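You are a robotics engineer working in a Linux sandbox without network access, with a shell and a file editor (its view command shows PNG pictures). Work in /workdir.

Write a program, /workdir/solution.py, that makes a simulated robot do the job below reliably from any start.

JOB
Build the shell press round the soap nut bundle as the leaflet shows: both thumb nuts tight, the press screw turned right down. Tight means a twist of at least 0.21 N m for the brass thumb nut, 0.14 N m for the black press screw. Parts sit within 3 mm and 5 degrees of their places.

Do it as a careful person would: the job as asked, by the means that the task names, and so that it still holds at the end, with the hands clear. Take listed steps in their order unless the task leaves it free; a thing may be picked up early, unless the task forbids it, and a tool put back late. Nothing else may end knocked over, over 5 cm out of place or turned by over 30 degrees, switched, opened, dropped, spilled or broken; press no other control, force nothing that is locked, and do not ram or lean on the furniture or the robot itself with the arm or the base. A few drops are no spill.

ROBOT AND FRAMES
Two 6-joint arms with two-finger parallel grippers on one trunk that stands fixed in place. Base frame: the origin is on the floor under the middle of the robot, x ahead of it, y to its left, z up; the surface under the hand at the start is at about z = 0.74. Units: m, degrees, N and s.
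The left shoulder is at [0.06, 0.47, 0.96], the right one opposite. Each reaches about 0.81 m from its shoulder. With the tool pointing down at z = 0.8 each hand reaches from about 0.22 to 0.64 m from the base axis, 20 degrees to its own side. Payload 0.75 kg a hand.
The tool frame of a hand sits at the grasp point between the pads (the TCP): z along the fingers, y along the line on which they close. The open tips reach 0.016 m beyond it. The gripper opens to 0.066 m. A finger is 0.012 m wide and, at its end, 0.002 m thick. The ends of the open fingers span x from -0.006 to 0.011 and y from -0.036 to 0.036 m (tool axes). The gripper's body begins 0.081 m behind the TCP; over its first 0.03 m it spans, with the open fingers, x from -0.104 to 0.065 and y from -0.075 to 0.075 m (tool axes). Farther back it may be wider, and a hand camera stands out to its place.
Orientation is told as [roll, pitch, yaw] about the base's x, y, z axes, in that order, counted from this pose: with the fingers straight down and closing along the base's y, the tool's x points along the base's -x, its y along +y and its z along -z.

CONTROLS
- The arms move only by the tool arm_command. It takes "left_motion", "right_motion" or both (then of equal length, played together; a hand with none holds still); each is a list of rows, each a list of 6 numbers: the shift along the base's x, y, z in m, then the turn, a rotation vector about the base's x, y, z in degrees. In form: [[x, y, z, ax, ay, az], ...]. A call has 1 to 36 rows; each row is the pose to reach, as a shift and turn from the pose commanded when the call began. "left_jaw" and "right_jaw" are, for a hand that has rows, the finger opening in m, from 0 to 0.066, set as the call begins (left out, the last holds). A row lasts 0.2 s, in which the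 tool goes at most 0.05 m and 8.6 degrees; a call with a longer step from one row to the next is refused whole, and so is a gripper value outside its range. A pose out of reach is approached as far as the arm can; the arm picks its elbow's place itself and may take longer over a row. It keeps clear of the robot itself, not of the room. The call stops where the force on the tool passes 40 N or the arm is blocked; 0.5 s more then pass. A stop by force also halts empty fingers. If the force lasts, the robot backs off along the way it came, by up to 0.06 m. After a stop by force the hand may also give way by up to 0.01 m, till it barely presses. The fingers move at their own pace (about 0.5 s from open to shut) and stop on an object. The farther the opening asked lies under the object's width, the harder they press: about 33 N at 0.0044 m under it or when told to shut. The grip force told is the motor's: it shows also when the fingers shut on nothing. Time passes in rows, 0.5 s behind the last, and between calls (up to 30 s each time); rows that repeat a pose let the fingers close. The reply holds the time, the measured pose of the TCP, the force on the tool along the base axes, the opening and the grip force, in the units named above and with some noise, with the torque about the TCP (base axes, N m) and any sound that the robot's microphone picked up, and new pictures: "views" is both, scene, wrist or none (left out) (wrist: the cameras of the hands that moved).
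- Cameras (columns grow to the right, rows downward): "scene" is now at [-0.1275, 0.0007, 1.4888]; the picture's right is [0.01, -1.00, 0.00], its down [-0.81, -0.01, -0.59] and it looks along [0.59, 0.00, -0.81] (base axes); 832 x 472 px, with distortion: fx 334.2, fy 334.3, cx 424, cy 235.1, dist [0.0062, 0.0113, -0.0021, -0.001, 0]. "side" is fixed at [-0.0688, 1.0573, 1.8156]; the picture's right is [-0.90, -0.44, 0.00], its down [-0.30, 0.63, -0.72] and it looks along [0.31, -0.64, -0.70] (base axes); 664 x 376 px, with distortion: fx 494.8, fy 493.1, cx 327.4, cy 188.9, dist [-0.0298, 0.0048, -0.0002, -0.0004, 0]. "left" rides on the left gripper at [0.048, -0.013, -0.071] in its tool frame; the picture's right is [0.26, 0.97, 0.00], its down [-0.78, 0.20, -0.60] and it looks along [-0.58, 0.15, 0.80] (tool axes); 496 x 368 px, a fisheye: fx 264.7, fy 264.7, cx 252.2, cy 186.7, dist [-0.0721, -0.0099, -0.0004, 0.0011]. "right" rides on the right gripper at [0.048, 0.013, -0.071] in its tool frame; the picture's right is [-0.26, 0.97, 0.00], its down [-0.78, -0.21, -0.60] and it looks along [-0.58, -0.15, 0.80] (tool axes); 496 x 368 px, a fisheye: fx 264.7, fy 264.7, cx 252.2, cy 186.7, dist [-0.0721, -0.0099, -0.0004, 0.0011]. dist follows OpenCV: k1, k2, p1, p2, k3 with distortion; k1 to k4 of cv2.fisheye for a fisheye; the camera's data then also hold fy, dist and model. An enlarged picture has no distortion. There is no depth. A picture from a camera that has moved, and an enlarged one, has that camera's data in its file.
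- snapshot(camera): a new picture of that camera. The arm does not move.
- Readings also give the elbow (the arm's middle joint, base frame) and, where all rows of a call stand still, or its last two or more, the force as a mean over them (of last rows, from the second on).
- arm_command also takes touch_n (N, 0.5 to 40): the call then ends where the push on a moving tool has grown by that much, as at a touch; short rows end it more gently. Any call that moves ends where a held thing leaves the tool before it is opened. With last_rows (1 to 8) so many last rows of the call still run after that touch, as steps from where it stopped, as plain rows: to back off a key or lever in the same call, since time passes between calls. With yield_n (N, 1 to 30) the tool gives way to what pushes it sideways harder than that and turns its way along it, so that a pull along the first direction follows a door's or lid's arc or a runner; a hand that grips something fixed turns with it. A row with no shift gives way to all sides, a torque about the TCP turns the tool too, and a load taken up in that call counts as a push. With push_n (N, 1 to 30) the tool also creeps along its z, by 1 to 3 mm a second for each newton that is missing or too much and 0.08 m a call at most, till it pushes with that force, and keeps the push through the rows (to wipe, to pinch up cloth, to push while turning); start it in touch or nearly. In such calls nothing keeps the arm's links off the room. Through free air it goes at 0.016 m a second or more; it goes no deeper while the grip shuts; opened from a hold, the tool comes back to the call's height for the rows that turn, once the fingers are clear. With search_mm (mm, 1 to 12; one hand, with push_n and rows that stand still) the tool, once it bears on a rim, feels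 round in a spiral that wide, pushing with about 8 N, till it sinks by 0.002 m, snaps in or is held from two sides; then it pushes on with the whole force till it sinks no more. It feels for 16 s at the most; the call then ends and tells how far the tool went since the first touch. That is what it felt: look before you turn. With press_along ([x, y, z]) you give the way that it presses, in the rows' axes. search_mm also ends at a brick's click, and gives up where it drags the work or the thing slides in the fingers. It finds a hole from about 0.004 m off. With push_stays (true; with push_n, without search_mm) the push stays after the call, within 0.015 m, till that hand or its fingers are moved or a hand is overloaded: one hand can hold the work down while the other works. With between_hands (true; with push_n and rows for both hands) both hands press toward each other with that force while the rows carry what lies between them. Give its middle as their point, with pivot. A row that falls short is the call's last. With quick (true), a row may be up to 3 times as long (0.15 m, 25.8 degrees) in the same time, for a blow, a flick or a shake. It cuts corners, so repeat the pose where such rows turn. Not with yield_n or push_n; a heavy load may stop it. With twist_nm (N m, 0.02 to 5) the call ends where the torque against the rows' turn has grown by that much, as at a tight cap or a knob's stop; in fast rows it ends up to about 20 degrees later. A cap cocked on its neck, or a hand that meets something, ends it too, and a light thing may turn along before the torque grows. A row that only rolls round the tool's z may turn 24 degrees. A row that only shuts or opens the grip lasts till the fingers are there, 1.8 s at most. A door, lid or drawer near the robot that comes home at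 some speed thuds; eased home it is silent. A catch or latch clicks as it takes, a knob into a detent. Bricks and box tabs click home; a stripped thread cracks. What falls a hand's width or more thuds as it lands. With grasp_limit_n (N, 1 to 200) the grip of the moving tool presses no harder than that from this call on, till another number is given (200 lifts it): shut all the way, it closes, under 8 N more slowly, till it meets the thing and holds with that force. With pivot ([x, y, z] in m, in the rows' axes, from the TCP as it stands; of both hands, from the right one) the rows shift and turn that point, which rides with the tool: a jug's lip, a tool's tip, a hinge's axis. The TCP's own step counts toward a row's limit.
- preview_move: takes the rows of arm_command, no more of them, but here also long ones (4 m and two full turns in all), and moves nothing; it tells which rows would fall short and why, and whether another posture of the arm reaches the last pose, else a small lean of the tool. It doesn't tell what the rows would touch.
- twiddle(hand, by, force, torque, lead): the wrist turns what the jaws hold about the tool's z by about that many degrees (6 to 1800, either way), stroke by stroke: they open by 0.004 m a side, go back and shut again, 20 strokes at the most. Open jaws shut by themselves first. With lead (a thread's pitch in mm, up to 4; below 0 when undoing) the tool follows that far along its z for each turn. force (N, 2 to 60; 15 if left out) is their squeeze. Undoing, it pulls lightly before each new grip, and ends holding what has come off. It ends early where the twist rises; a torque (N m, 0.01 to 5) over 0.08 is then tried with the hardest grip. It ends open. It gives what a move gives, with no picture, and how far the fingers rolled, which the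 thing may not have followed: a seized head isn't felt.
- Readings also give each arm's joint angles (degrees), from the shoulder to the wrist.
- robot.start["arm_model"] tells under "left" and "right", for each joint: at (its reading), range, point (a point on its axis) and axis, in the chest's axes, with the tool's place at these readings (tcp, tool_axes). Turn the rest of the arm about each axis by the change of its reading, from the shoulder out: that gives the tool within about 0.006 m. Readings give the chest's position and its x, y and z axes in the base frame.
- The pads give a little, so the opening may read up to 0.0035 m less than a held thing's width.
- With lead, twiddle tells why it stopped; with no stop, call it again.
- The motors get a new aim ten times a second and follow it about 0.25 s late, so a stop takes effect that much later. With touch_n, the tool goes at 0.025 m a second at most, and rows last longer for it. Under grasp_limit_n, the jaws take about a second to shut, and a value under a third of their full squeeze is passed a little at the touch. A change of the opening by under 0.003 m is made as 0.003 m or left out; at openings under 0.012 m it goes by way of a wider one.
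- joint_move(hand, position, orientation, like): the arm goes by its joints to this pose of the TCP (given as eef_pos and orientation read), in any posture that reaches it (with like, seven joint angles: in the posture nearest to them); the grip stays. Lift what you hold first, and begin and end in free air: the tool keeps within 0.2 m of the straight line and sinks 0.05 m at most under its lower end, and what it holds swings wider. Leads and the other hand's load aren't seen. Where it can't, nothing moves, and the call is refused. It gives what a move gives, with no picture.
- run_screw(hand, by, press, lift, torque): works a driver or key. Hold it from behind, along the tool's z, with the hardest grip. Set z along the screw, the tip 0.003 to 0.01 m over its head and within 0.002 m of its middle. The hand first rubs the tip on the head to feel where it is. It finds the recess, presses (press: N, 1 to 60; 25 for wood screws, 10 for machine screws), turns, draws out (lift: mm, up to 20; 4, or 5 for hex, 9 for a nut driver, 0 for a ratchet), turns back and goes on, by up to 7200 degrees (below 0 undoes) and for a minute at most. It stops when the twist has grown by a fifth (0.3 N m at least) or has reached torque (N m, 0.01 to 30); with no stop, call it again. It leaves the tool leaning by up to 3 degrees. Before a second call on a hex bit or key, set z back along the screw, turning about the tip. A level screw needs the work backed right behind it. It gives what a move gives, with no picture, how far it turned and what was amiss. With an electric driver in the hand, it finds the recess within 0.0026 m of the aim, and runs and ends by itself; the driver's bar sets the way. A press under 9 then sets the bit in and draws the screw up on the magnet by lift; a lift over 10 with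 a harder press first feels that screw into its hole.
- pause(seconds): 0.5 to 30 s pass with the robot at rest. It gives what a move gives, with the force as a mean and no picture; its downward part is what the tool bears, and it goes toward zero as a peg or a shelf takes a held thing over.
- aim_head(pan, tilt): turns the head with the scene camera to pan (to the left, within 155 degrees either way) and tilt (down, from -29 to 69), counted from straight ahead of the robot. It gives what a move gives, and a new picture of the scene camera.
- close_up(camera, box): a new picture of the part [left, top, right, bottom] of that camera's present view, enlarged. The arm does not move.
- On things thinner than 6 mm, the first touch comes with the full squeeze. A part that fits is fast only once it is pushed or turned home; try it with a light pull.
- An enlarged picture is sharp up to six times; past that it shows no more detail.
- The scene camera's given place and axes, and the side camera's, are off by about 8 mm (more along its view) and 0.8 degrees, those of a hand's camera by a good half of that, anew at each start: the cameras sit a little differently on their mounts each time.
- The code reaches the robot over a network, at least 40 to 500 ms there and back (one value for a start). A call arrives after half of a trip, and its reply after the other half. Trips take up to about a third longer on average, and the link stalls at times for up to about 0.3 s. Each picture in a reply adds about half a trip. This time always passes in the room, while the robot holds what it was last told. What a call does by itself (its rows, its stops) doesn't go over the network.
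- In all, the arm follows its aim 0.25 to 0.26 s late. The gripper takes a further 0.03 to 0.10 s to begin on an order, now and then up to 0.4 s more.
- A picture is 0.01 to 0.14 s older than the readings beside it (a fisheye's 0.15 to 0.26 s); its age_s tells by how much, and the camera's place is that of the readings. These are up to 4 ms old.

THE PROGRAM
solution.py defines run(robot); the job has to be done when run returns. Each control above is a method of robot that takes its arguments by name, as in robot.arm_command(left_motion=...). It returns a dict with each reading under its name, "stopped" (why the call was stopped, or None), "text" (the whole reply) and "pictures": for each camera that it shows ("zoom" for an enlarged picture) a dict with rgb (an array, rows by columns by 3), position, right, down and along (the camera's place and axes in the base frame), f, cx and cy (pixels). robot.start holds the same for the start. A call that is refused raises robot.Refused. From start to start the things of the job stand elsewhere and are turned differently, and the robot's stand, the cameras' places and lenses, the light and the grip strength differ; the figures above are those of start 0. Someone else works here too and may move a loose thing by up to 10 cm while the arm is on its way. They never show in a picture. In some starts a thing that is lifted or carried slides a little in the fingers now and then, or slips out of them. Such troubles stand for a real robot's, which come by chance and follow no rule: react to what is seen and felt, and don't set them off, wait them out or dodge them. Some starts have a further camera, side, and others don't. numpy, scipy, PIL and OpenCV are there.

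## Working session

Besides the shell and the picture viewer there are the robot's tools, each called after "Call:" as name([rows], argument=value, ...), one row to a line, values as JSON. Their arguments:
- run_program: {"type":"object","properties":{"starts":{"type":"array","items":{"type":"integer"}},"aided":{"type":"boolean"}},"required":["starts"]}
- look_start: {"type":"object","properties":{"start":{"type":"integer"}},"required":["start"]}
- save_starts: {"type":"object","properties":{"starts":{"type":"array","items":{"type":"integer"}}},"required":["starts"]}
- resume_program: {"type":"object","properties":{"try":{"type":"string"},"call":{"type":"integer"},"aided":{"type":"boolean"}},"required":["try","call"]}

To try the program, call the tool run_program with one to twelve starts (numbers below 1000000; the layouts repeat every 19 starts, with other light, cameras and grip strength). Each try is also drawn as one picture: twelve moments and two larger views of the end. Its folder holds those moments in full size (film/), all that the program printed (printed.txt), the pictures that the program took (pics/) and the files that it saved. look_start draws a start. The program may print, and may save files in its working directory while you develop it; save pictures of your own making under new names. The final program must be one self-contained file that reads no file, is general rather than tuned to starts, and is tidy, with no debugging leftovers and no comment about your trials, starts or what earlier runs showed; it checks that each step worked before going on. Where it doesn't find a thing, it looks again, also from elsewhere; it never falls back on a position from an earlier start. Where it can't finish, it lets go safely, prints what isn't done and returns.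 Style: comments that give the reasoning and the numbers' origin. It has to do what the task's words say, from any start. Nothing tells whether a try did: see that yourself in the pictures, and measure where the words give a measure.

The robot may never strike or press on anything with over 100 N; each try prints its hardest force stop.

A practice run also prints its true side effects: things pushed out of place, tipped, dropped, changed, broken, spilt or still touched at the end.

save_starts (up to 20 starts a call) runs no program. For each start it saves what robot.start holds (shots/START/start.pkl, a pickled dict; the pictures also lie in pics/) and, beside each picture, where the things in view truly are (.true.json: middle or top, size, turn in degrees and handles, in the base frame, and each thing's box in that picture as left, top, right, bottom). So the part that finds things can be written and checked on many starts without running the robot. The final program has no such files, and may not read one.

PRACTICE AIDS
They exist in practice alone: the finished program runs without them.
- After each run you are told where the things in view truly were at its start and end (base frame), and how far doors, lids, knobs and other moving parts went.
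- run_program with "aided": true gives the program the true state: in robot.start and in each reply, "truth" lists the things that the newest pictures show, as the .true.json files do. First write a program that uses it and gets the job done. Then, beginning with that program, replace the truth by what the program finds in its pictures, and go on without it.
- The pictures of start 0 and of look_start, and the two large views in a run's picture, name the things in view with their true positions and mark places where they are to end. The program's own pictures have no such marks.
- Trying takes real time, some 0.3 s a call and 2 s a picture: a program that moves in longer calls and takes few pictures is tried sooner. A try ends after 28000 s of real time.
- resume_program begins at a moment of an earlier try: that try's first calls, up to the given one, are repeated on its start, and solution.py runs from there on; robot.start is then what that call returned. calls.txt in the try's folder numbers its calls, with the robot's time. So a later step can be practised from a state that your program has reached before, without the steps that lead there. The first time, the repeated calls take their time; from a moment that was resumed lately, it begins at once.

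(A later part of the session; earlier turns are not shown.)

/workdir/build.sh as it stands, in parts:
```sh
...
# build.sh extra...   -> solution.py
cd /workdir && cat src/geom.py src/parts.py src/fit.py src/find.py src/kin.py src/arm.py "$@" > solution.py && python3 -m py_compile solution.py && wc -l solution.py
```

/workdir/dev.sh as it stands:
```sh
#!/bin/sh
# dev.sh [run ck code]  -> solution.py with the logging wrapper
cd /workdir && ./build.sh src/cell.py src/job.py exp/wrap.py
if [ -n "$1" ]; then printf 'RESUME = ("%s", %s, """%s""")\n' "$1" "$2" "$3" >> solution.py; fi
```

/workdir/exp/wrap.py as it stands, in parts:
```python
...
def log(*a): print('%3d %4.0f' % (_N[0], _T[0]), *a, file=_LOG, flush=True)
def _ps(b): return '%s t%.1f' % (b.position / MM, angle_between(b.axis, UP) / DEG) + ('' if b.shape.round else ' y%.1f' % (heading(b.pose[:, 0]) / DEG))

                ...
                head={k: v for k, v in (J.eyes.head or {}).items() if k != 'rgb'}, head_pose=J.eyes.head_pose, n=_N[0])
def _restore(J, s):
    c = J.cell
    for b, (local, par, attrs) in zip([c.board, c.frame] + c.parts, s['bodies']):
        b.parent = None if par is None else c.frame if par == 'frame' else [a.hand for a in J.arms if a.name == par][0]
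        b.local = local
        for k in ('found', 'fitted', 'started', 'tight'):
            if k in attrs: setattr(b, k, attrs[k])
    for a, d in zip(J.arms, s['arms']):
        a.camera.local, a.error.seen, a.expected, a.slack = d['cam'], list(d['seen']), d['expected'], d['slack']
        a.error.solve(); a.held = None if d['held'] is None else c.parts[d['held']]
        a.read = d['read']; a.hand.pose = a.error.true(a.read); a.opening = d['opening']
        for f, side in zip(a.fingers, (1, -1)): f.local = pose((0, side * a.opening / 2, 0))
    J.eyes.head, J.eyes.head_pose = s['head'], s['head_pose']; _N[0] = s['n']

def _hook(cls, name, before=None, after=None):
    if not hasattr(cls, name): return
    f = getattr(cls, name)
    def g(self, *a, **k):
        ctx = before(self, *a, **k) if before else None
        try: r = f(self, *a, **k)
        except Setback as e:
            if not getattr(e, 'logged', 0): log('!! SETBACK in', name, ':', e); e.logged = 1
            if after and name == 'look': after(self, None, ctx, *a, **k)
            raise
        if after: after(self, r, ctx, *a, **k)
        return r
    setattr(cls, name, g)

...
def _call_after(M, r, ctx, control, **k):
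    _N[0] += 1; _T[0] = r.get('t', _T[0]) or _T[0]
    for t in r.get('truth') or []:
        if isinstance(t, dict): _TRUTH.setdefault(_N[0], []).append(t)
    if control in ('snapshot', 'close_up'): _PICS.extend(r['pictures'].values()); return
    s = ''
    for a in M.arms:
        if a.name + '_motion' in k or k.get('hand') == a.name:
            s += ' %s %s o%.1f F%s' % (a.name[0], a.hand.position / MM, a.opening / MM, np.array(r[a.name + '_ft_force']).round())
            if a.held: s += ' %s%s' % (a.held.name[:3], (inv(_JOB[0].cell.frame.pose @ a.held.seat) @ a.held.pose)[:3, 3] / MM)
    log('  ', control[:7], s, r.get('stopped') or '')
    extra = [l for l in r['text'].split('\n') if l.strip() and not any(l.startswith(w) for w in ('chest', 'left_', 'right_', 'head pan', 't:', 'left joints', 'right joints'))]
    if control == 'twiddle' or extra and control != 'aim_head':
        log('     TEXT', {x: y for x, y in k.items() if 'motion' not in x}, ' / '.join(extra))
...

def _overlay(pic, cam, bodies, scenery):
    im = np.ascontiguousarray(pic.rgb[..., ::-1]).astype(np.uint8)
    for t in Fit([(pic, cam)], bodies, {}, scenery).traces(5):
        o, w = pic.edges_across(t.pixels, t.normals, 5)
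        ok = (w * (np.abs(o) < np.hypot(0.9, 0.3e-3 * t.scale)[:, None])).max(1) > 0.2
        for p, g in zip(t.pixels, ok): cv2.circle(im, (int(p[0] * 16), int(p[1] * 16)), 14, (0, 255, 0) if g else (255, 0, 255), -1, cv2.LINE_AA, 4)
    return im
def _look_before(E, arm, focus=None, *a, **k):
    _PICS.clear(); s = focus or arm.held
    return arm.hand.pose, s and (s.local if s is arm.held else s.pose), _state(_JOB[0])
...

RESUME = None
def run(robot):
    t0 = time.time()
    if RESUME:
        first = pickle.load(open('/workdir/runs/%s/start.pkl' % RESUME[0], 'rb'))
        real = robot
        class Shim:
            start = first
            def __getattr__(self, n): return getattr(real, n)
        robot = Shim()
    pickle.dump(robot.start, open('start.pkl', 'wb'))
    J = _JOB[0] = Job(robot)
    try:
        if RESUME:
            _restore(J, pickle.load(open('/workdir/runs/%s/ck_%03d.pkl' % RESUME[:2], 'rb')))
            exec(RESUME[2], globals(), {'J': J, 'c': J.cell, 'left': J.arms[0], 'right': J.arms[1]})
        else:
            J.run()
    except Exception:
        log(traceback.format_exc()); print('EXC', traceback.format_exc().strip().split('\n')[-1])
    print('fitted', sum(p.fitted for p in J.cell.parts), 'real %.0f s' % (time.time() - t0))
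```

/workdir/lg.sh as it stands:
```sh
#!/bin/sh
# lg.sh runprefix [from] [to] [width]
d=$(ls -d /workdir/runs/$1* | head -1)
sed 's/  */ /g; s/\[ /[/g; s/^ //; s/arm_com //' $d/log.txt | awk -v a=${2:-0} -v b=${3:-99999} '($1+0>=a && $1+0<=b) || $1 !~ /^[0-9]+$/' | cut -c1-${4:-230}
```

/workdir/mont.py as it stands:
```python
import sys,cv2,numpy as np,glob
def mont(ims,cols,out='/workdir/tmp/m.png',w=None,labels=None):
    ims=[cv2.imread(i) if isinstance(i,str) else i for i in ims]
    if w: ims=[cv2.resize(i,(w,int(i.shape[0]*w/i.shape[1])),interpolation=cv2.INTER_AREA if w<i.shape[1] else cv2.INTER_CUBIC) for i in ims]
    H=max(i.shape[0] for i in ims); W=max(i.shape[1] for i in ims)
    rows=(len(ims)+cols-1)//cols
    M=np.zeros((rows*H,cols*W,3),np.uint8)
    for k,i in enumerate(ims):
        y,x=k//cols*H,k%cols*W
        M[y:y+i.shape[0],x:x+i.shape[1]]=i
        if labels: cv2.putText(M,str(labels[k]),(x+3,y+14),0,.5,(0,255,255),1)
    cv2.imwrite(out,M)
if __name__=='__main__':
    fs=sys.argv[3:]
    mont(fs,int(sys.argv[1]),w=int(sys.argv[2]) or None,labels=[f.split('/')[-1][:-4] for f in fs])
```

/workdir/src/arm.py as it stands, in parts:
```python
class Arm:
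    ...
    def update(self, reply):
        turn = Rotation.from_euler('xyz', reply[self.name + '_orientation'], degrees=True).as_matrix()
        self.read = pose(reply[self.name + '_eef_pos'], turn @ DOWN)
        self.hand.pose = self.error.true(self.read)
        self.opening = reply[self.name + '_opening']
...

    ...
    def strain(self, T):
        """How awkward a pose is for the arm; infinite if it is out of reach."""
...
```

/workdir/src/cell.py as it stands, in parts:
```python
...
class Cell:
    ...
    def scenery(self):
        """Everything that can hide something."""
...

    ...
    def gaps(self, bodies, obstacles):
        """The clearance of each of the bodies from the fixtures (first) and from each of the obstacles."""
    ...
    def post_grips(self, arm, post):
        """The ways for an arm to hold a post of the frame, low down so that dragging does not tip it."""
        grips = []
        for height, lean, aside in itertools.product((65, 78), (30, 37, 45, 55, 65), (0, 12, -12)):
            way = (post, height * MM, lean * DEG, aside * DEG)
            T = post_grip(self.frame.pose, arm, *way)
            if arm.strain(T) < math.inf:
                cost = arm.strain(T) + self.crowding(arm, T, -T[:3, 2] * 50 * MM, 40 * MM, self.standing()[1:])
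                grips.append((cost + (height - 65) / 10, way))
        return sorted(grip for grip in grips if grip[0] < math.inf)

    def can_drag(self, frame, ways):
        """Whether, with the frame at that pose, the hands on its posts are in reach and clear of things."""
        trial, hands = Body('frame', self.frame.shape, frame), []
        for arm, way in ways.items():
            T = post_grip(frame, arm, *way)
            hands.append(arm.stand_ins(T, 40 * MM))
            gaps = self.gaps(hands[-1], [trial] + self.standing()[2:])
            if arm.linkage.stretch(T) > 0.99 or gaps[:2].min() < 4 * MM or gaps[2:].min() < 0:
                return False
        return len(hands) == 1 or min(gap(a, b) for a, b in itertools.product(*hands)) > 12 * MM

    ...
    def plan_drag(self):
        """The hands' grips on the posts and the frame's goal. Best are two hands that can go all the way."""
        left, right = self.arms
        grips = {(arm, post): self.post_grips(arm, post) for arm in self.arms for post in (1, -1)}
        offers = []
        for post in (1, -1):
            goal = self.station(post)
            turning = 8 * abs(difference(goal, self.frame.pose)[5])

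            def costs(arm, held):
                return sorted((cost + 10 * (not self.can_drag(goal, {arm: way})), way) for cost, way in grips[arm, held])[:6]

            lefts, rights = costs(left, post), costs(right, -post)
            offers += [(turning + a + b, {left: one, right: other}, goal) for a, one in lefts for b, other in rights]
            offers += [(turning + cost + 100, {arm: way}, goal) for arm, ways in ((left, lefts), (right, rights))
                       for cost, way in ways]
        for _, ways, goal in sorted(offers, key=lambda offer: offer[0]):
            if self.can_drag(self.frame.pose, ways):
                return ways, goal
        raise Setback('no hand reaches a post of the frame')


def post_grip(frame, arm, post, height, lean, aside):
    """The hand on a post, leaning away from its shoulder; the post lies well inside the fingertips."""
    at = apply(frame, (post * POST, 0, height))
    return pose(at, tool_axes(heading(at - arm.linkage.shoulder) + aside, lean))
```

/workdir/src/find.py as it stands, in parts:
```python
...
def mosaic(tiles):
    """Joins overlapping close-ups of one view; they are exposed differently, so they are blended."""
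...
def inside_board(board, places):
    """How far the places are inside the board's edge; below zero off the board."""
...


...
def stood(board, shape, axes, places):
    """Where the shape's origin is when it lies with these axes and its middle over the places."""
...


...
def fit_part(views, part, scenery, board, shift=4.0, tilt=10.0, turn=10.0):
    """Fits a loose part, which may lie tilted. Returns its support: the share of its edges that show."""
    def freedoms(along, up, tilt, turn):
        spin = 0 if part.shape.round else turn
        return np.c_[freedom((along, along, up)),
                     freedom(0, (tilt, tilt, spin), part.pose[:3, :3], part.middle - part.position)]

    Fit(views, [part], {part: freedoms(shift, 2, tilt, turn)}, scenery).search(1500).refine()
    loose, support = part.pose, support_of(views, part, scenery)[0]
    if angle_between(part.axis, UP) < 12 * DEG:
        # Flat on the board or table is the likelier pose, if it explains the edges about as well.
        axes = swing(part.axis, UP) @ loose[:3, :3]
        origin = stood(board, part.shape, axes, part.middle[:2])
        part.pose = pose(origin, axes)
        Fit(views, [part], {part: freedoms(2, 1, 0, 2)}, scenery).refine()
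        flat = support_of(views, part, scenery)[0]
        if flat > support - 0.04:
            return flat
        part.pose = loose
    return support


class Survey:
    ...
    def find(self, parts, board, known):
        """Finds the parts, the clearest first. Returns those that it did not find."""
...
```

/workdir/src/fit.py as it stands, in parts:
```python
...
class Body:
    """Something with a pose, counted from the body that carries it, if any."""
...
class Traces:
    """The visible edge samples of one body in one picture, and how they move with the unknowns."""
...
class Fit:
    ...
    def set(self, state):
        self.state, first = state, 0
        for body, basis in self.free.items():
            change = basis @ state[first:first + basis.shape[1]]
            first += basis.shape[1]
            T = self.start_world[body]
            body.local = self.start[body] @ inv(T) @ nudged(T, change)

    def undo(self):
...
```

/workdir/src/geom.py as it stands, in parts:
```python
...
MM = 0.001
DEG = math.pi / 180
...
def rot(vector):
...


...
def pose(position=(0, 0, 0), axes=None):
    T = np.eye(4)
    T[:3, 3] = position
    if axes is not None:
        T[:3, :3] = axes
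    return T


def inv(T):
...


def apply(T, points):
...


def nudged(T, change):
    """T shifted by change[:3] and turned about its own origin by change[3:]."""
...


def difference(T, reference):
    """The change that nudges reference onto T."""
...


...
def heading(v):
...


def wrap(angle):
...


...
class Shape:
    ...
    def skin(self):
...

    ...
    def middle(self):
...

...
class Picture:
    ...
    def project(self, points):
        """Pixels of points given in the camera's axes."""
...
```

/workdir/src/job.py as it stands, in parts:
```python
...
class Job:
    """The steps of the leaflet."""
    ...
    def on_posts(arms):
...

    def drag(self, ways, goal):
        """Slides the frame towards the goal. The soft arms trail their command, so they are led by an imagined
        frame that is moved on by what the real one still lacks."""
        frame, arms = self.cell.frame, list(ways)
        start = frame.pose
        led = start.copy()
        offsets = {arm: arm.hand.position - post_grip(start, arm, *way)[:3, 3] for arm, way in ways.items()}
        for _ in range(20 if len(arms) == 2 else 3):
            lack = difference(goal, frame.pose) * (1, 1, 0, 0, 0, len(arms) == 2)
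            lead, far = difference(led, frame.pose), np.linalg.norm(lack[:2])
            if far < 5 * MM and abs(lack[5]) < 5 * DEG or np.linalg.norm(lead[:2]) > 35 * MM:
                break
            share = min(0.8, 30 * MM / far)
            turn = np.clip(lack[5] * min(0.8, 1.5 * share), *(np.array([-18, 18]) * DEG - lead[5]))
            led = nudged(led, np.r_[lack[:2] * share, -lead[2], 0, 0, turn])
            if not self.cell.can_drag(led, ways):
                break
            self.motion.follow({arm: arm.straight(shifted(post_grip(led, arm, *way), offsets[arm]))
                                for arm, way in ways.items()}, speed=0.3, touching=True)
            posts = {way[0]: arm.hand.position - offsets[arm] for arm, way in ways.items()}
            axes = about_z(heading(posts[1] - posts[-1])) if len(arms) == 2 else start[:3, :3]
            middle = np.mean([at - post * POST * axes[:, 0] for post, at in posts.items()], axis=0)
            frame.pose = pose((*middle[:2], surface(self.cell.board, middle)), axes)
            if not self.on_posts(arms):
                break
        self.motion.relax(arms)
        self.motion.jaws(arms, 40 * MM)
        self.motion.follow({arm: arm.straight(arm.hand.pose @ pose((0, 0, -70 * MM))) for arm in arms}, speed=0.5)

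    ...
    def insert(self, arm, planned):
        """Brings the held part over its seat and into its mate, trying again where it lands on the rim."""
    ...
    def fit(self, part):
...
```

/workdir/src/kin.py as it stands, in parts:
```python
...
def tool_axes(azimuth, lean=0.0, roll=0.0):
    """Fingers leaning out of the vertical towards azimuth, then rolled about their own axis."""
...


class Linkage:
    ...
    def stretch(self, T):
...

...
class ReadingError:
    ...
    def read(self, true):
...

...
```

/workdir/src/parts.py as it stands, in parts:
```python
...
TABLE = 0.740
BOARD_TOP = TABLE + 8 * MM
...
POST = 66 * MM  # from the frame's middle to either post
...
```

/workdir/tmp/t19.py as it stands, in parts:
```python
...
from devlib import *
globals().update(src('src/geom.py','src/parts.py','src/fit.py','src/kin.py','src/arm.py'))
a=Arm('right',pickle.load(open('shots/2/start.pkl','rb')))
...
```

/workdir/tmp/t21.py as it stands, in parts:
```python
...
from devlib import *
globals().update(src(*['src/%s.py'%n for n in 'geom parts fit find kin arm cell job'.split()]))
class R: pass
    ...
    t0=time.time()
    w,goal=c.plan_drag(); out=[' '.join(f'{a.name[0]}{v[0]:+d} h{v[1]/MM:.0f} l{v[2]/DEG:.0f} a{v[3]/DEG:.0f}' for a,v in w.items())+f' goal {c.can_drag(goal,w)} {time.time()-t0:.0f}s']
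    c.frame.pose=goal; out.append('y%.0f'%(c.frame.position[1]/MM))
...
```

View /workdir/tmp/m.png

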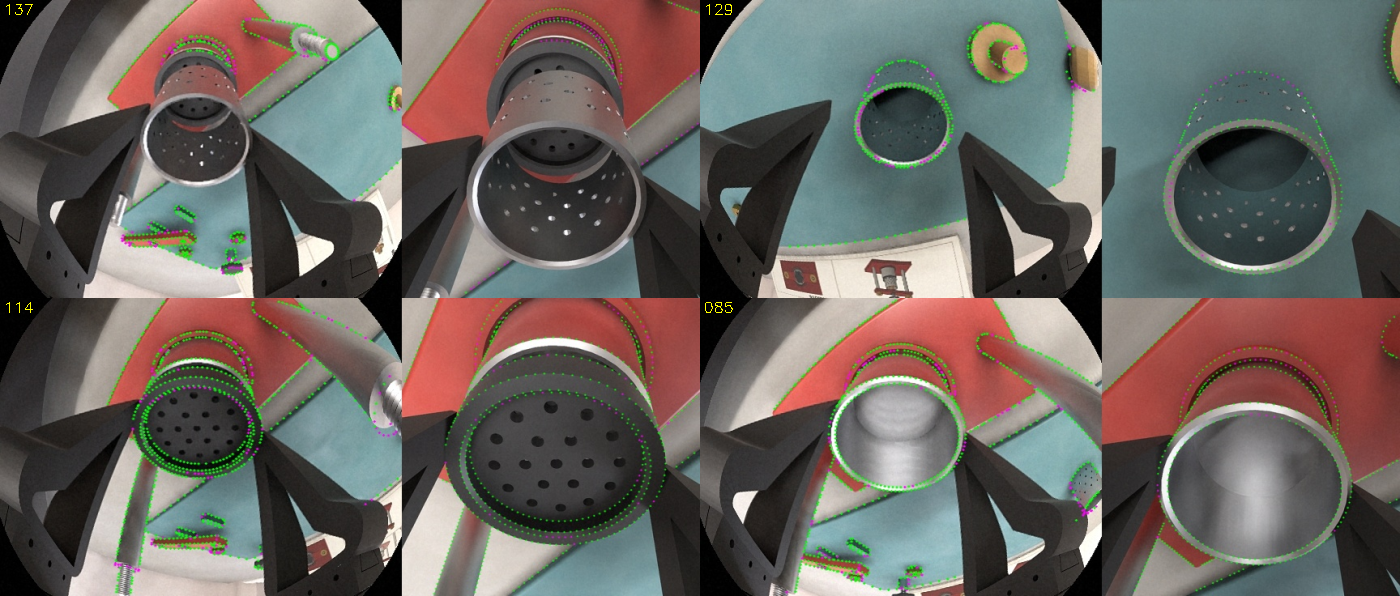

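View /workdir/runs/017_start8/film.png

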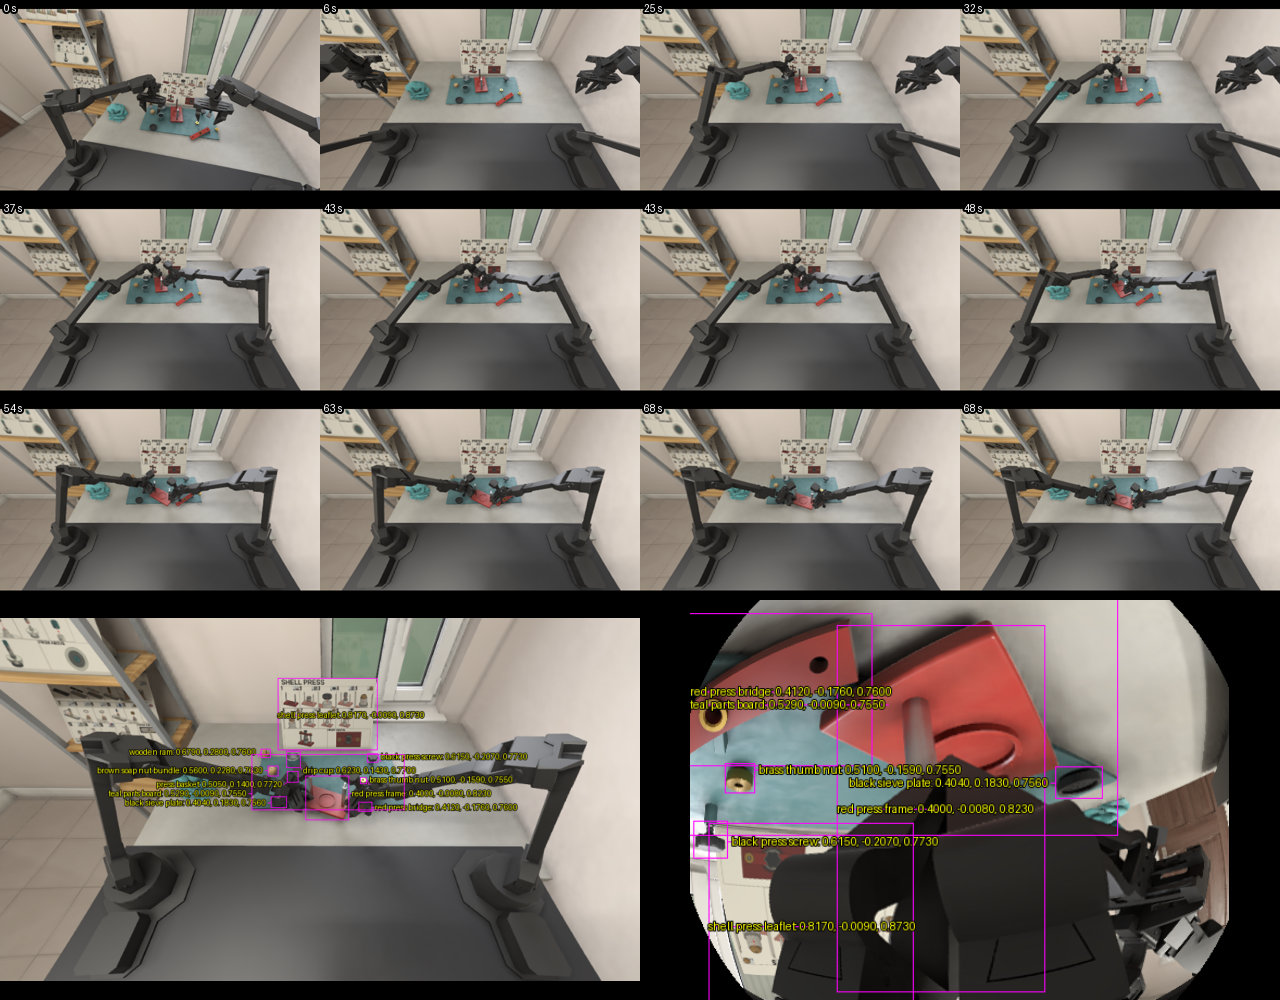

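```bash
cd /workdir && cat > rl.py <<'E'
# replay helpers: load(run, n) -> J with the state before look n and the pictures of that look
import sys,os,pickle,glob,numpy as np,cv2
sys.path.insert(0,'/workdir'); from devlib import *
G={}
for n in 'geom parts fit find kin arm cell job'.split(): exec(compile(open('/workdir/src/%s.py'%n).read(),n,'exec'),G)
w=open('/workdir/exp/wrap.py').read()
G['_N']=[0]
exec(w[w.index('def _ps('):w.index('def _hook(')],G); exec(w[w.index('def _overlay('):w.index('def _look_before(')],G)
globals().update({k:v for k,v in G.items() if not k.startswith('__')})
ps,overlay=G['_ps'],G['_overlay']; U=np.repeat([MM,DEG],3)
class Replay:
    def __init__(s,start,pics): s.start,s.pics=start,list(pics)
    def snapshot(s,camera): return {'pictures':{camera:s.pics.pop(0)}}
    def close_up(s,camera,box): return {'pictures':{'zoom':s.pics.pop(0)}}
def rundir(run): return sorted(glob.glob('/workdir/runs/%s*'%run))[0]
def start_of(d):
    f=d+'/start.pkl'; return pickle.load(open(f,'rb'))
def load(run,n):
    d=rundir(run); st,arm,focus,pics=pickle.load(open(d+'/looks/%03d.pkl'%n,'rb'))
    J=Job(Replay(start_of(d),pics)); G['_restore'](J,st); c=J.cell
    arm=[a for a in J.arms if a.name==arm][0]
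    return J,arm,(None if focus is None else ([c.board,c.frame]+c.parts)[focus]),pics
def load_survey(run,n):
    d=rundir(run); st,pics=pickle.load(open(d+'/looks/%03d_survey.pkl'%n,'rb'))
    J=Job(Replay(start_of(d),pics)); G['_restore'](J,st); return J,pics
def load_ck(run,n):
    d=rundir(run); J=Job(Replay(start_of(d),[])); G['_restore'](J,pickle.load(open(d+'/ck_%03d.pkl'%n,'rb'))); return J
E
cat > tmp/t22.py <<'E'
import sys; sys.path.insert(0,'/workdir')
from rl import *
J,arm,f,pics=load('017_start0',137); c=J.cell; b=arm.held
print(ps(b), b.local)
P=Picture(pics[0])
for sc in ([],[b],*[[o] for o in c.scenery()]):
    print([o.name for o in sc], len(Traces(P,arm.camera,b,sc,{},4).index))
E
python3 tmp/t22.py; sed -n 175,260p src/geom.py
```

```text
[290.08 -29.8  830.22] t0.5 [[-0.77  0.64  0.    0.  ]
 [ 0.64  0.77  0.   -0.  ]
 [-0.    0.   -1.    0.05]
 [ 0.    0.    0.    1.  ]]
[] 197
['basket'] 197
['board'] 197
['frame'] 197
['cup'] 0
['sieve'] 197
['bundle'] 197
['ram'] 197
['bridge'] 197
['nut'] 197
['nut'] 197
['screw'] 197
['finger'] 197
['finger'] 192
['basket'] 197
['finger'] 197
['finger'] 197
        axes = np.eye(3)
        facets = np.linspace(0, math.pi / 2, 4 if radius else 2)
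        for k, s, t in itertools.product(range(3), (0, 1), (0, 1)):
            i, j = (k + 1) % 3, (k + 2) % 3
            u, v = axes[i] * (2 * s - 1), axes[j] * (2 * t - 1)
            middle = axes[i] * bounds[s, i] + axes[j] * bounds[t, j] - radius * (u + v)
            normals = [u * math.cos(a) + v * math.sin(a) for a in facets]
            for first, second in zip(normals, normals[1:]):
                at = middle + radius * unit(first + second)
                self.line(at + axes[k] * (low[k] + radius), at + axes[k] * (high[k] - radius),
                          first, second, step, crease=not radius)
        return self.block(bounds[0] + 0.3 * radius, bounds[1] - 0.3 * radius)

    def block(self, low, high):
        return self.hull(list(itertools.product(*zip(low, high))))

    def outline(self, eye):
        """Points, tangents and facing flags of all edges as seen from eye."""
        e = self.edges
        towards = eye - e[:, :3]
        first = np.einsum('ij,ij->i', towards, e[:, 6:9]) > 0
        second = np.einsum('ij,ij->i', towards, e[:, 9:12]) > 0
        points, tangents = [e[:, :3]], [e[:, 3:6]]
        facing = [np.where(e[:, 12] > 0, first | second, first ^ second)]
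        for x, y, r0, z0, r1, z1 in self.cones:
            flat = eye[:2] - (x, y)
            cosine = (r0 + (r1 - r0) * (eye[2] - z0) / (z1 - z0)) / (np.linalg.norm(flat) + 1e-9)
            n = max(1, round((z1 - z0) / MM / self.STEP))
            for side in (-1, 1):
                a = heading(flat) + side * math.acos(np.clip(cosine, -1, 1))
                low = np.array([x + r0 * math.cos(a), y + r0 * math.sin(a), z0])
                high = np.array([x + r1 * math.cos(a), y + r1 * math.sin(a), z1])
                points.append(low + np.outer((np.arange(n) + 0.5) / n, high - low))
                tangents.append(np.tile(unit(high - low), (n, 1)))
                facing.append(np.full(n, abs(cosine) < 1))
        return np.vstack(points), np.vstack(tangents), np.concatenate(facing)

    def hides(self, points, eye, grow):
        """Which of the points this shape, grown by so much, hides from eye."""
        ray = eye - points
        ray[np.abs(ray) < 1e-9] = 1e-9
        hidden = np.zeros(len(points), bool)
        for planes in self.hulls:
            slope = ray @ planes[:, :3].T + 1e-12
            t = (grow - planes[:, 3] - points @ planes[:, :3].T) / slope
            enter = np.where(slope < 0, t, 0).max(axis=1)
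            leave = np.where(slope > 0, t, 1).min(axis=1)
            hidden |= np.maximum(enter, 0) < np.minimum(leave, 1)
        for x, y, inner, outer, z0, z1 in self.tubes:
            ta, tb = (z0 - grow - points[:, 2]) / ray[:, 2], (z1 + grow - points[:, 2]) / ray[:, 2]
            flat = points[:, :2] - (x, y)
            speed = (ray[:, :2] ** 2).sum(axis=1)
            middle = -(flat * ray[:, :2]).sum(axis=1) / speed
            miss = (flat ** 2).sum(axis=1) - middle ** 2 * speed
            half = np.sqrt(np.maximum((outer + grow) ** 2 - miss, 0) / speed)
            enter = np.maximum(np.maximum(np.minimum(ta, tb), middle - half), 0)
            leave = np.minimum(np.minimum(np.maximum(ta, tb), middle + half), 1)
            bore = np.sqrt(np.maximum((inner - grow) ** 2 - miss, 0) / speed) if inner > max(grow, 0) else 0
            hidden |= (enter < leave) & ((enter < middle - bore) | (leave > middle + bore))
        return hidden


# ----------------------------------------------------------------------------
# Pictures
# ----------------------------------------------------------------------------

class Picture:
    def __init__(self, data):
        self.rgb = np.asarray(data['rgb'])
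        axes = np.array([data['right'], data['down'], data['along']], float).T
        self.told = pose(data['position'], Rotation.from_matrix(axes).as_matrix())
        self.focal = np.array([data['f'], data.get('fy', data['f'])], float)
        self.centre = np.array([data['cx'], data['cy']]) - 0.5  # told from the first pixel's corner
        self.model, self.dist = data.get('model'), data.get('dist')
        self.size = np.array(self.rgb.shape[1::-1])
        # The square root evens out the contrast of edges in light and in shade.
        self.tone = cv2.GaussianBlur(np.sqrt(self.rgb.astype(np.float32) * 255 + 400), (0, 0), 0.6)
        self.find_edges()

    def around(self, pixel, half):
        """The square part of the picture round a pixel."""
        left, top = np.clip(pixel - half, 0, self.size - 20).astype(int)
        part = copy.copy(self)
        part.tone = self.tone[top:top + 2 * int(half), left:left + 2 * int(half)]
        part.centre, part.size = self.centre - (left, top), np.array(part.tone.shape[1::-1])
        part.edges = self.edges[:, top:top + 2 * int(half), left:left + 2 * int(half)]
```

```bash
cd /workdir && python3 - <<'E'
s=open('src/fit.py').read()
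s=s.replace("""            change = basis @ state[first:first + basis.shape[1]]
            first += basis.shape[1]
            T = self.start_world[body]
            body.local = self.start[body] @ inv(T) @ nudged(T, change)
""","""            change = basis @ state[first:first + basis.shape[1]]
            first += basis.shape[1]
            shift, turn = change.reshape(2, 3) @ self.start_world[body][:3, :3]
            body.local = self.start[body] @ pose(shift, rot(turn))
""")
open('src/fit.py','w').write(s)
s=open('src/geom.py').read()
s=s.replace("""    if axes is not None:
        T[:3, :3] = axes
    return T
""","""    if axes is not None:
        T[:3, :3] = axes
    return T
""")
open('src/geom.py','w').write(s)

s=open('src/find.py').read()
s=s.replace("""        origin = stood(board, part.shape, axes, part.middle[:2])
        part.pose = pose(origin, axes)
""","""        foot = apply(loose, part.shape.skin[part.shape.skin[:, 2] < 1 * MM])
        on_board = inside_board(board, foot).max() > 2 * MM
        origin = part.middle - axes @ part.shape.middle
        part.pose = pose((*origin[:2], BOARD_TOP if on_board else TABLE), axes)
""")
open('src/find.py','w').write(s)

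s=open('src/cell.py').read()
s=s.replace("if arm.linkage.stretch(T) > 0.99 or gaps[:2].min()","if arm.strain(T) == math.inf or gaps[:2].min()")
s=s.replace("itertools.product((65, 78), (30, 37, 45, 55, 65), (0, 12, -12))","itertools.product((65, 78), (25, 30, 37, 45, 55), (0, 12, -12))")
s=s.replace("""    at = apply(frame, (post * POST, 0, height))
    return pose(at, tool_axes(heading(at - arm.linkage.shoulder) + aside, lean))
""","""    at = apply(frame, (post * POST, 0, height))
    return pose(at, tool_axes(heading(at - arm.linkage.shoulder) + aside, lean)) @ pose((0, 0, 3 * MM))
""")
open('src/cell.py','w').write(s)

s=open('src/job.py').read()
s=s.replace("""        offsets = {arm: arm.hand.position - post_grip(start, arm, *way)[:3, 3] for arm, way in ways.items()}
""","""        offsets = {arm: arm.hand.position - post_grip(start, arm, *way)[:3, 3] for arm, way in ways.items()}

        def twists():
            return np.array([heading(frame.pose[:3, :3].T @ arm.hand.axis) for arm in arms])

        first = twists()
""")
s=s.replace("""            posts = {way[0]: arm.hand.position - offsets[arm] for arm, way in ways.items()}
""","""            posts = {way[0]: arm.hand.position - 3 * MM * arm.hand.axis - offsets[arm] for arm, way in ways.items()}
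""")
s=s.replace("""            if not self.on_posts(arms):
                break
""","""            # A post that turns between the pads rolls towards the tips, by 5 mm in 40 degrees.
            if not self.on_posts(arms) or np.abs(wrap(twists() - first)).max() > 40 * DEG:
                break
""")
open('src/job.py','w').write(s)

s=open('exp/wrap.py').read()
s=s.replace("        b.local = local\n","        b.local = pose(local[:3, 3], Rotation.from_matrix(local[:3, :3]).as_matrix())\n")
s=s.replace("""s += ' %s %s o%.1f F%s' % (a.name[0], a.hand.position / MM, a.opening / MM, np.array(r[a.name + '_ft_force']).round())""",
"""s += ' %s %s o%.1f F%s w%s' % (a.name[0], a.hand.position / MM, a.opening / MM, np.array(r[a.name + '_ft_force']).round().astype(int), np.array(r[a.name + '_joint angles'][4:]).round().astype(int))""")
open('exp/wrap.py','w').write(s)
E
export OMP_NUM_THREADS=1; DRAG=1 python3 tmp/t21.py $(seq 0 18); python3 - <<'E'
import pickle,numpy as np
s=pickle.load(open('/workdir/runs/017_start0/ck_123.pkl','rb'))
print([round(float(np.linalg.det(b[0][:3,:3])),6) for b in s['bodies']])
s=pickle.load(open('/workdir/runs/017_start0/ck_092.pkl','rb'))
print([round(float(np.linalg.det(b[0][:3,:3])),6) for b in s['bodies']])
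E
```

```text
0 ['l-1 h78 l25 a0 r+1 h78 l25 a0 goal False 1s', 'y-25']
1 ['l+1 h78 l25 a0 r-1 h65 l55 a0 goal False 1s', 'y-25']
2 ['l-1 h78 l45 a0 r+1 h78 l25 a12 goal True 1s', 'y-25']
3 ['l-1 h78 l45 a-12 r+1 h78 l30 a0 goal True 1s', 'y-10']
4 ['l-1 h78 l45 a0 r+1 h78 l25 a0 goal True 1s', 'y-25']
5 ['l-1 h78 l25 a0 r+1 h78 l45 a0 goal True 1s', 'y-25']
6 ['l-1 h78 l45 a0 r+1 h78 l25 a0 goal True 1s', 'y-25']
7 ['l-1 h78 l30 a0 r+1 h78 l45 a0 goal True 1s', 'y-25']
8 ['l+1 h65 l55 a-12 r-1 h78 l45 a0 goal False 0s', 'y-25']
9 ['l-1 h78 l25 a0 r+1 h78 l45 a0 goal True 1s', 'y-25']
10 ['l-1 h78 l45 a0 r+1 h78 l45 a12 goal True 1s', 'y-25']
11 ['l-1 h78 l45 a0 r+1 h78 l45 a0 goal True 1s', 'y-25']
12 ['l-1 h78 l45 a0 r+1 h78 l25 a12 goal True 1s', 'y-25']
13 ['l-1 h78 l45 a0 r+1 h78 l45 a0 goal True 1s', 'y-25']
14 ['l-1 h78 l45 a0 r+1 h78 l45 a12 goal True 1s', 'y-25']
15 ['l-1 h78 l45 a0 r+1 h78 l25 a0 goal True 1s', 'y-25']
16 ['l-1 h78 l45 a0 r+1 h78 l25 a0 goal True 1s', 'y-25']
17 ['l+1 h78 l25 a0 r-1 h78 l45 a0 goal True 1s', 'y-25']
18 ['l-1 h78 l45 a0 r+1 h78 l25 a0 goal True 1s', 'y-25']
[1.0, 1.0, 0.814231, 0.999969, 1.000002, 0.999997, 0.999997, 0.999999, 1.000005, 0.999999, 0.999999]
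[1.0, 1.0, 0.999155, 1.0, 1.0, 1.0, 1.0, 1.0, 1.0, 1.0, 1.0]
```

```bash
cd /workdir && python3 - <<'E'
s=open('src/cell.py').read()
s=s.replace("""            turning = 8 * abs(difference(goal, self.frame.pose)[5])

            def costs(arm, held):
                return sorted((cost + 10 * (not self.can_drag(goal, {arm: way})), way) for cost, way in grips[arm, held])[:6]
""","""            change = difference(goal, self.frame.pose)
            turning, stages = 8 * abs(change[5]), [nudged(self.frame.pose, change * k / 8) for k in range(1, 9)]

            def stages_lost(arm, way):
                return len(list(itertools.dropwhile(lambda stage: self.can_drag(stage, {arm: way}), stages)))

            def costs(arm, held):
                return sorted((cost + 2.5 * stages_lost(arm, way), way) for cost, way in grips[arm, held])[:6]
""")
s=s.replace("itertools.product((65, 78), (25, 30, 37, 45, 55), (0, 12, -12))","itertools.product((70, 82), (24, 30, 37, 45, 55), (0, 12, -12))")
s=s.replace("(height - 65) / 10","(height - 70) / 10")
open('src/cell.py','w').write(s)
s=open('tmp/t21.py').read()
s=s.replace("f' goal {c.can_drag(goal,w)} ","f' goal {[int(c.can_drag(nudged(c.frame.pose,difference(goal,c.frame.pose)*k/8),w)) for k in range(1,9)]} ")
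open('tmp/t21.py','w').write(s)
E
export OMP_NUM_THREADS=1; DRAG=1 python3 tmp/t21.py $(seq 0 18)
```

```text
0 ['l-1 h82 l37 a12 r+1 h82 l30 a0 goal [1, 1, 1, 1, 1, 1, 1, 1] 2s', 'y-25']
1 ['l+1 h82 l30 a0 r-1 h70 l55 a12 goal [1, 0, 1, 1, 1, 1, 1, 0] 1s', 'y-25']
2 ['l-1 h82 l37 a-12 r+1 h82 l30 a0 goal [1, 1, 1, 1, 1, 1, 1, 1] 2s', 'y-25']
3 ['l-1 h70 l37 a-12 r+1 h82 l30 a0 goal [1, 1, 1, 1, 1, 1, 0, 0] 2s', 'y-10']
4 ['l-1 h82 l37 a12 r+1 h82 l30 a0 goal [1, 1, 1, 1, 1, 1, 1, 1] 1s', 'y-25']
5 ['l-1 h82 l37 a-12 r+1 h82 l30 a0 goal [1, 1, 1, 1, 1, 1, 1, 1] 2s', 'y-25']
6 ['l-1 h82 l37 a-12 r+1 h82 l30 a0 goal [1, 1, 1, 1, 1, 1, 1, 1] 1s', 'y-25']
7 ['l-1 h82 l37 a12 r+1 h82 l30 a0 goal [1, 1, 1, 1, 1, 1, 1, 1] 2s', 'y-25']
8 ['l+1 h70 l55 a-12 r-1 h82 l30 a0 goal [1, 0, 1, 1, 1, 1, 1, 0] 1s', 'y-25']
9 ['l-1 h82 l37 a-12 r+1 h82 l30 a0 goal [1, 1, 1, 1, 1, 1, 1, 1] 1s', 'y-25']
10 ['l-1 h82 l45 a12 r+1 h82 l30 a12 goal [1, 1, 1, 1, 0, 0, 1, 1] 1s', 'y-25']
11 ['l-1 h82 l37 a-12 r+1 h82 l37 a12 goal [1, 1, 1, 1, 1, 1, 0, 0] 1s', 'y-25']
12 ['r-1 h82 l24 a0 goal [1, 1, 1, 1, 1, 1, 1, 1] 2s', 'y-25']
13 ['l-1 h70 l45 a-12 r+1 h82 l30 a0 goal [1, 1, 1, 0, 0, 1, 1, 0] 1s', 'y-25']
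14 ['l-1 h82 l37 a12 r+1 h70 l45 a12 goal [1, 1, 1, 0, 1, 1, 1, 0] 1s', 'y-25']
15 ['l-1 h82 l37 a0 r+1 h82 l24 a0 goal [1, 1, 1, 1, 1, 1, 0, 0] 1s', 'y-25']
16 ['l-1 h82 l37 a12 r+1 h82 l30 a0 goal [1, 1, 1, 1, 1, 1, 1, 1] 1s', 'y-25']
17 ['l+1 h82 l30 a0 r-1 h82 l30 a0 goal [1, 1, 1, 1, 1, 1, 1, 1] 2s', 'y-25']
18 ['l-1 h82 l37 a-12 r+1 h82 l30 a0 goal [1, 1, 1, 1, 1, 1, 1, 1] 2s', 'y-25']
```

```bash
cd /workdir && sed -i 's/for cost, way in grips\[arm, held\])\[:6\]/for cost, way in grips[arm, held])[:12]/' src/cell.py && sed -i 's/^    if RESUME:/    if RESUME and robot.start["t"] > 0:/; s/^        if RESUME:/        if isinstance(robot, Shim):/' exp/wrap.py && python3 - <<'E'
s=open('/workdir/exp/wrap.py').read()
s=s.replace("""        real = robot
        class Shim:
            start = first
            def __getattr__(self, n): return getattr(real, n)
        robot = Shim()
""","""        robot = Shim(robot, first)
""").replace("RESUME = None\n","""RESUME = None
class Shim:
    def __init__(self, real, start): self.real, self.start = real, start
    def __getattr__(self, n): return getattr(self.real, n)
""")
open('/workdir/exp/wrap.py','w').write(s)
E
OMP_NUM_THREADS=1 DRAG=1 python3 tmp/t21.py 12; ./dev.sh 017_start0 123 "
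for p in c.parts[2:]: J.fit(p)
J.park(J.arms)"
```

```text
12 ['l-1 h70 l45 a12 r+1 h82 l30 a12 goal [1, 1, 1, 0, 0, 1, 0, 0] 2s', 'y-25']
1906 solution.py
```

Call:
resume_program(try="017_start0", call=123)

```text
start 0: the program ran to its end; ended at 324 s after 28 calls; force stops 0; side effects: none; picture: runs/018_start0/film.png
truly, at the start (base frame, m): red press frame middle [0.507, -0.031, 0.823], turned -78.0 degrees; drip cup middle [0.596, 0.12, 0.77], turned -92.0 degrees; black sieve plate middle [0.599, 0.269, 0.756], turned 139.0 degrees; press basket middle [0.506, 0.124, 0.772], turned -92.0 degrees; brown soap nut bundle middle [0.525, 0.282, 0.76], turned 97.0 degrees; wooden ram middle [0.499, 0.196, 0.763], turned 120.0 degrees; red press bridge middle [0.44, -0.286, 0.761], turned 76.0 degrees; brass thumb nut middle [0.544, -0.175, 0.755], turned -169.0 degrees; brass thumb nut middle [0.517, -0.289, 0.755], turned 112.0 degrees; black press screw middle [0.591, -0.23, 0.773], turned -92.0 degrees; teal t-shirt middle [0.511, 0.543, 0.772], its own corners (two of the hem, then the upper outer ends) [[0.515, 0.464, 0.741], [0.507, 0.536, 0.741], [0.609, 0.592, 0.741], [0.434, 0.488, 0.741]], the middle of its top edge [0.534, 0.627, 0.745], 20% lying open; teal parts board middle [0.519, -0.027, 0.755], turned -92.0 degrees
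truly, at the end (base frame, m): red press frame middle [0.29, -0.019, 0.815], turned -90.0 degrees; drip cup middle [0.29, -0.019, 0.778], turned -104.0 degrees; black sieve plate middle [0.29, -0.02, 0.802], turned 98.0 degrees; press basket middle [0.29, -0.02, 0.828], turned -113.0 degrees; brown soap nut bundle middle [0.525, 0.282, 0.76], turned 96.0 degrees; wooden ram middle [0.498, 0.196, 0.763], turned 120.0 degrees; red press bridge middle [0.439, -0.286, 0.761], turned 76.0 degrees; brass thumb nut middle [0.543, -0.175, 0.755], turned -169.0 degrees; brass thumb nut middle [0.516, -0.289, 0.755], turned 112.0 degrees; black press screw middle [0.59, -0.23, 0.773], turned -92.0 degrees; teal t-shirt middle [0.511, 0.543, 0.772], its own corners (two of the hem, then the upper outer ends) [[0.515, 0.464, 0.741], [0.507, 0.536, 0.741], [0.609, 0.592, 0.741], [0.434, 0.488, 0.741]], the middle of its top edge [0.534, 0.627, 0.745], 20% lying open; teal parts board middle [0.519, -0.027, 0.755], turned -92.0 degrees
EXC <run_path>.Setback: the bundle is not where it was
fitted 3 real 97 s
```

```bash
cd /workdir && ./lg.sh 018 134 200 210 | grep "^[0-9]"; ls runs/018_start0/looks | tail -3; cat > tmp/t23.py <<'E'
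import sys; sys.path.insert(0,'/workdir')
from rl import *
J,pics=load_survey('017_start0',44); P=mosaic(pics)
cam=Body('s',place=J.eyes.head_pose)
px=P.project(apply(inv(cam.pose),[0.524,0.272,0.76])).astype(int)
cv2.imwrite('tmp/a.png',cv2.resize(P.rgb[px[1]-50:px[1]+50,px[0]-60:px[0]+60,::-1].astype(np.uint8),None,fx=4,fy=4,interpolation=cv2.INTER_CUBIC))
E
python3 tmp/t23.py; python3 mont.py 2 740 runs/018_start0/looks/$(ls runs/018_start0/looks | grep jpg | tail -1) tmp/a.png
```

```text
134 291 l [290.9 -29.6 876.6] o47.3 F[1 -2 0] w[-5 78 3] bas[0.6 -1.5 23.1] 
136 291 LOOK l d[-0.2 0. 0.2 -0. 0.1 0. ] sup 0.78/846 | basket sup 0.95/217 d[0.3 0.4 1.1 0. -0.2 0. ] 
137 295 l [290. -31.1 867. ] o47.3 F[0 -1 1] w[-5 77 4] bas[0.1 -1.3 12.1] 
138 297 l [289.5 -31.8 865.2] o47.3 F[0 0 1] w[-5 77 4] bas[-0.5 -0.7 10.3] 
138 297 settled [-0.8 0.4 -0.3] rot [-0.1 -0.2 0.1]
140 297 LOOK l d[-0.3 -0. 0.4 0.1 0.1 -0. ] sup 0.75/827 | basket sup 0.96/217 d[0. -0. 0. 0. 0. -0.] 
141 300 l [288.9 -31.3 862.4] o47.3 F[1 -3 0] w[-5 77 4] bas[0. -0.1 7.5] 
141 300 settled [-0. 0.1 1.5] rot [0.1 -0. 0.1]
142 302 l [289.3 -32.1 855.3] o47.3 F[-1 3 4] w[-5 75 4] bas[-1.1 -0.7 0.3] 
142 302 == release left
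143 304 l [289.3 -32.1 855.3] o47.3 F[1 1 -1] w[-5 75 4] bas[-1.1 -0.7 0.3] 
144 305 l [289.9 -31.8 855.3] o62.2 F[2 -4 0] w[-6 75 4] 
145 308 l [290.4 -31.1 888.5] o62.2 F[1 -1 -3] w[-6 81 4] 
145 308 == check_seated left basket
147 308 LOOK l d[0.2 0.5 0.6 -0.1 -0.1 -0. ] sup 0.78/991 | basket sup 0.99/188 d[0.1 1. 0.2 0.4 0.3 -0.1] [288.5 -29.7 804.7] t0.1 seat[-0.8 -0.4 0.7] t0.1
147 308 == fit bundle
147 308 PLAN bundle left -30 [435. 100.7 748. ]
147 308 == pick left bundle
148 321 l [548.2 313. 823.3] o62.2 F[2 0 2] w[39 96 -135] 
149 323 l [546.2 313.1 809.5] o62.2 F[-8 0 2] w[39 95 -136] 
151 323 !! SETBACK in look : the bundle is not where it was
151 323 LOOK l d[-0.3 -4. -0.1 -0.5 0.1 0.3] sup 0.64/443 | bundle sup 0.53/111 d[-1.1 0.7 -1.2 6.5 -4.1 -1.2] [517.3 257.4 754.4] t71.0
151 323 Traceback (most recent call last):
147.pkl
151.jpg
151.pkl
```

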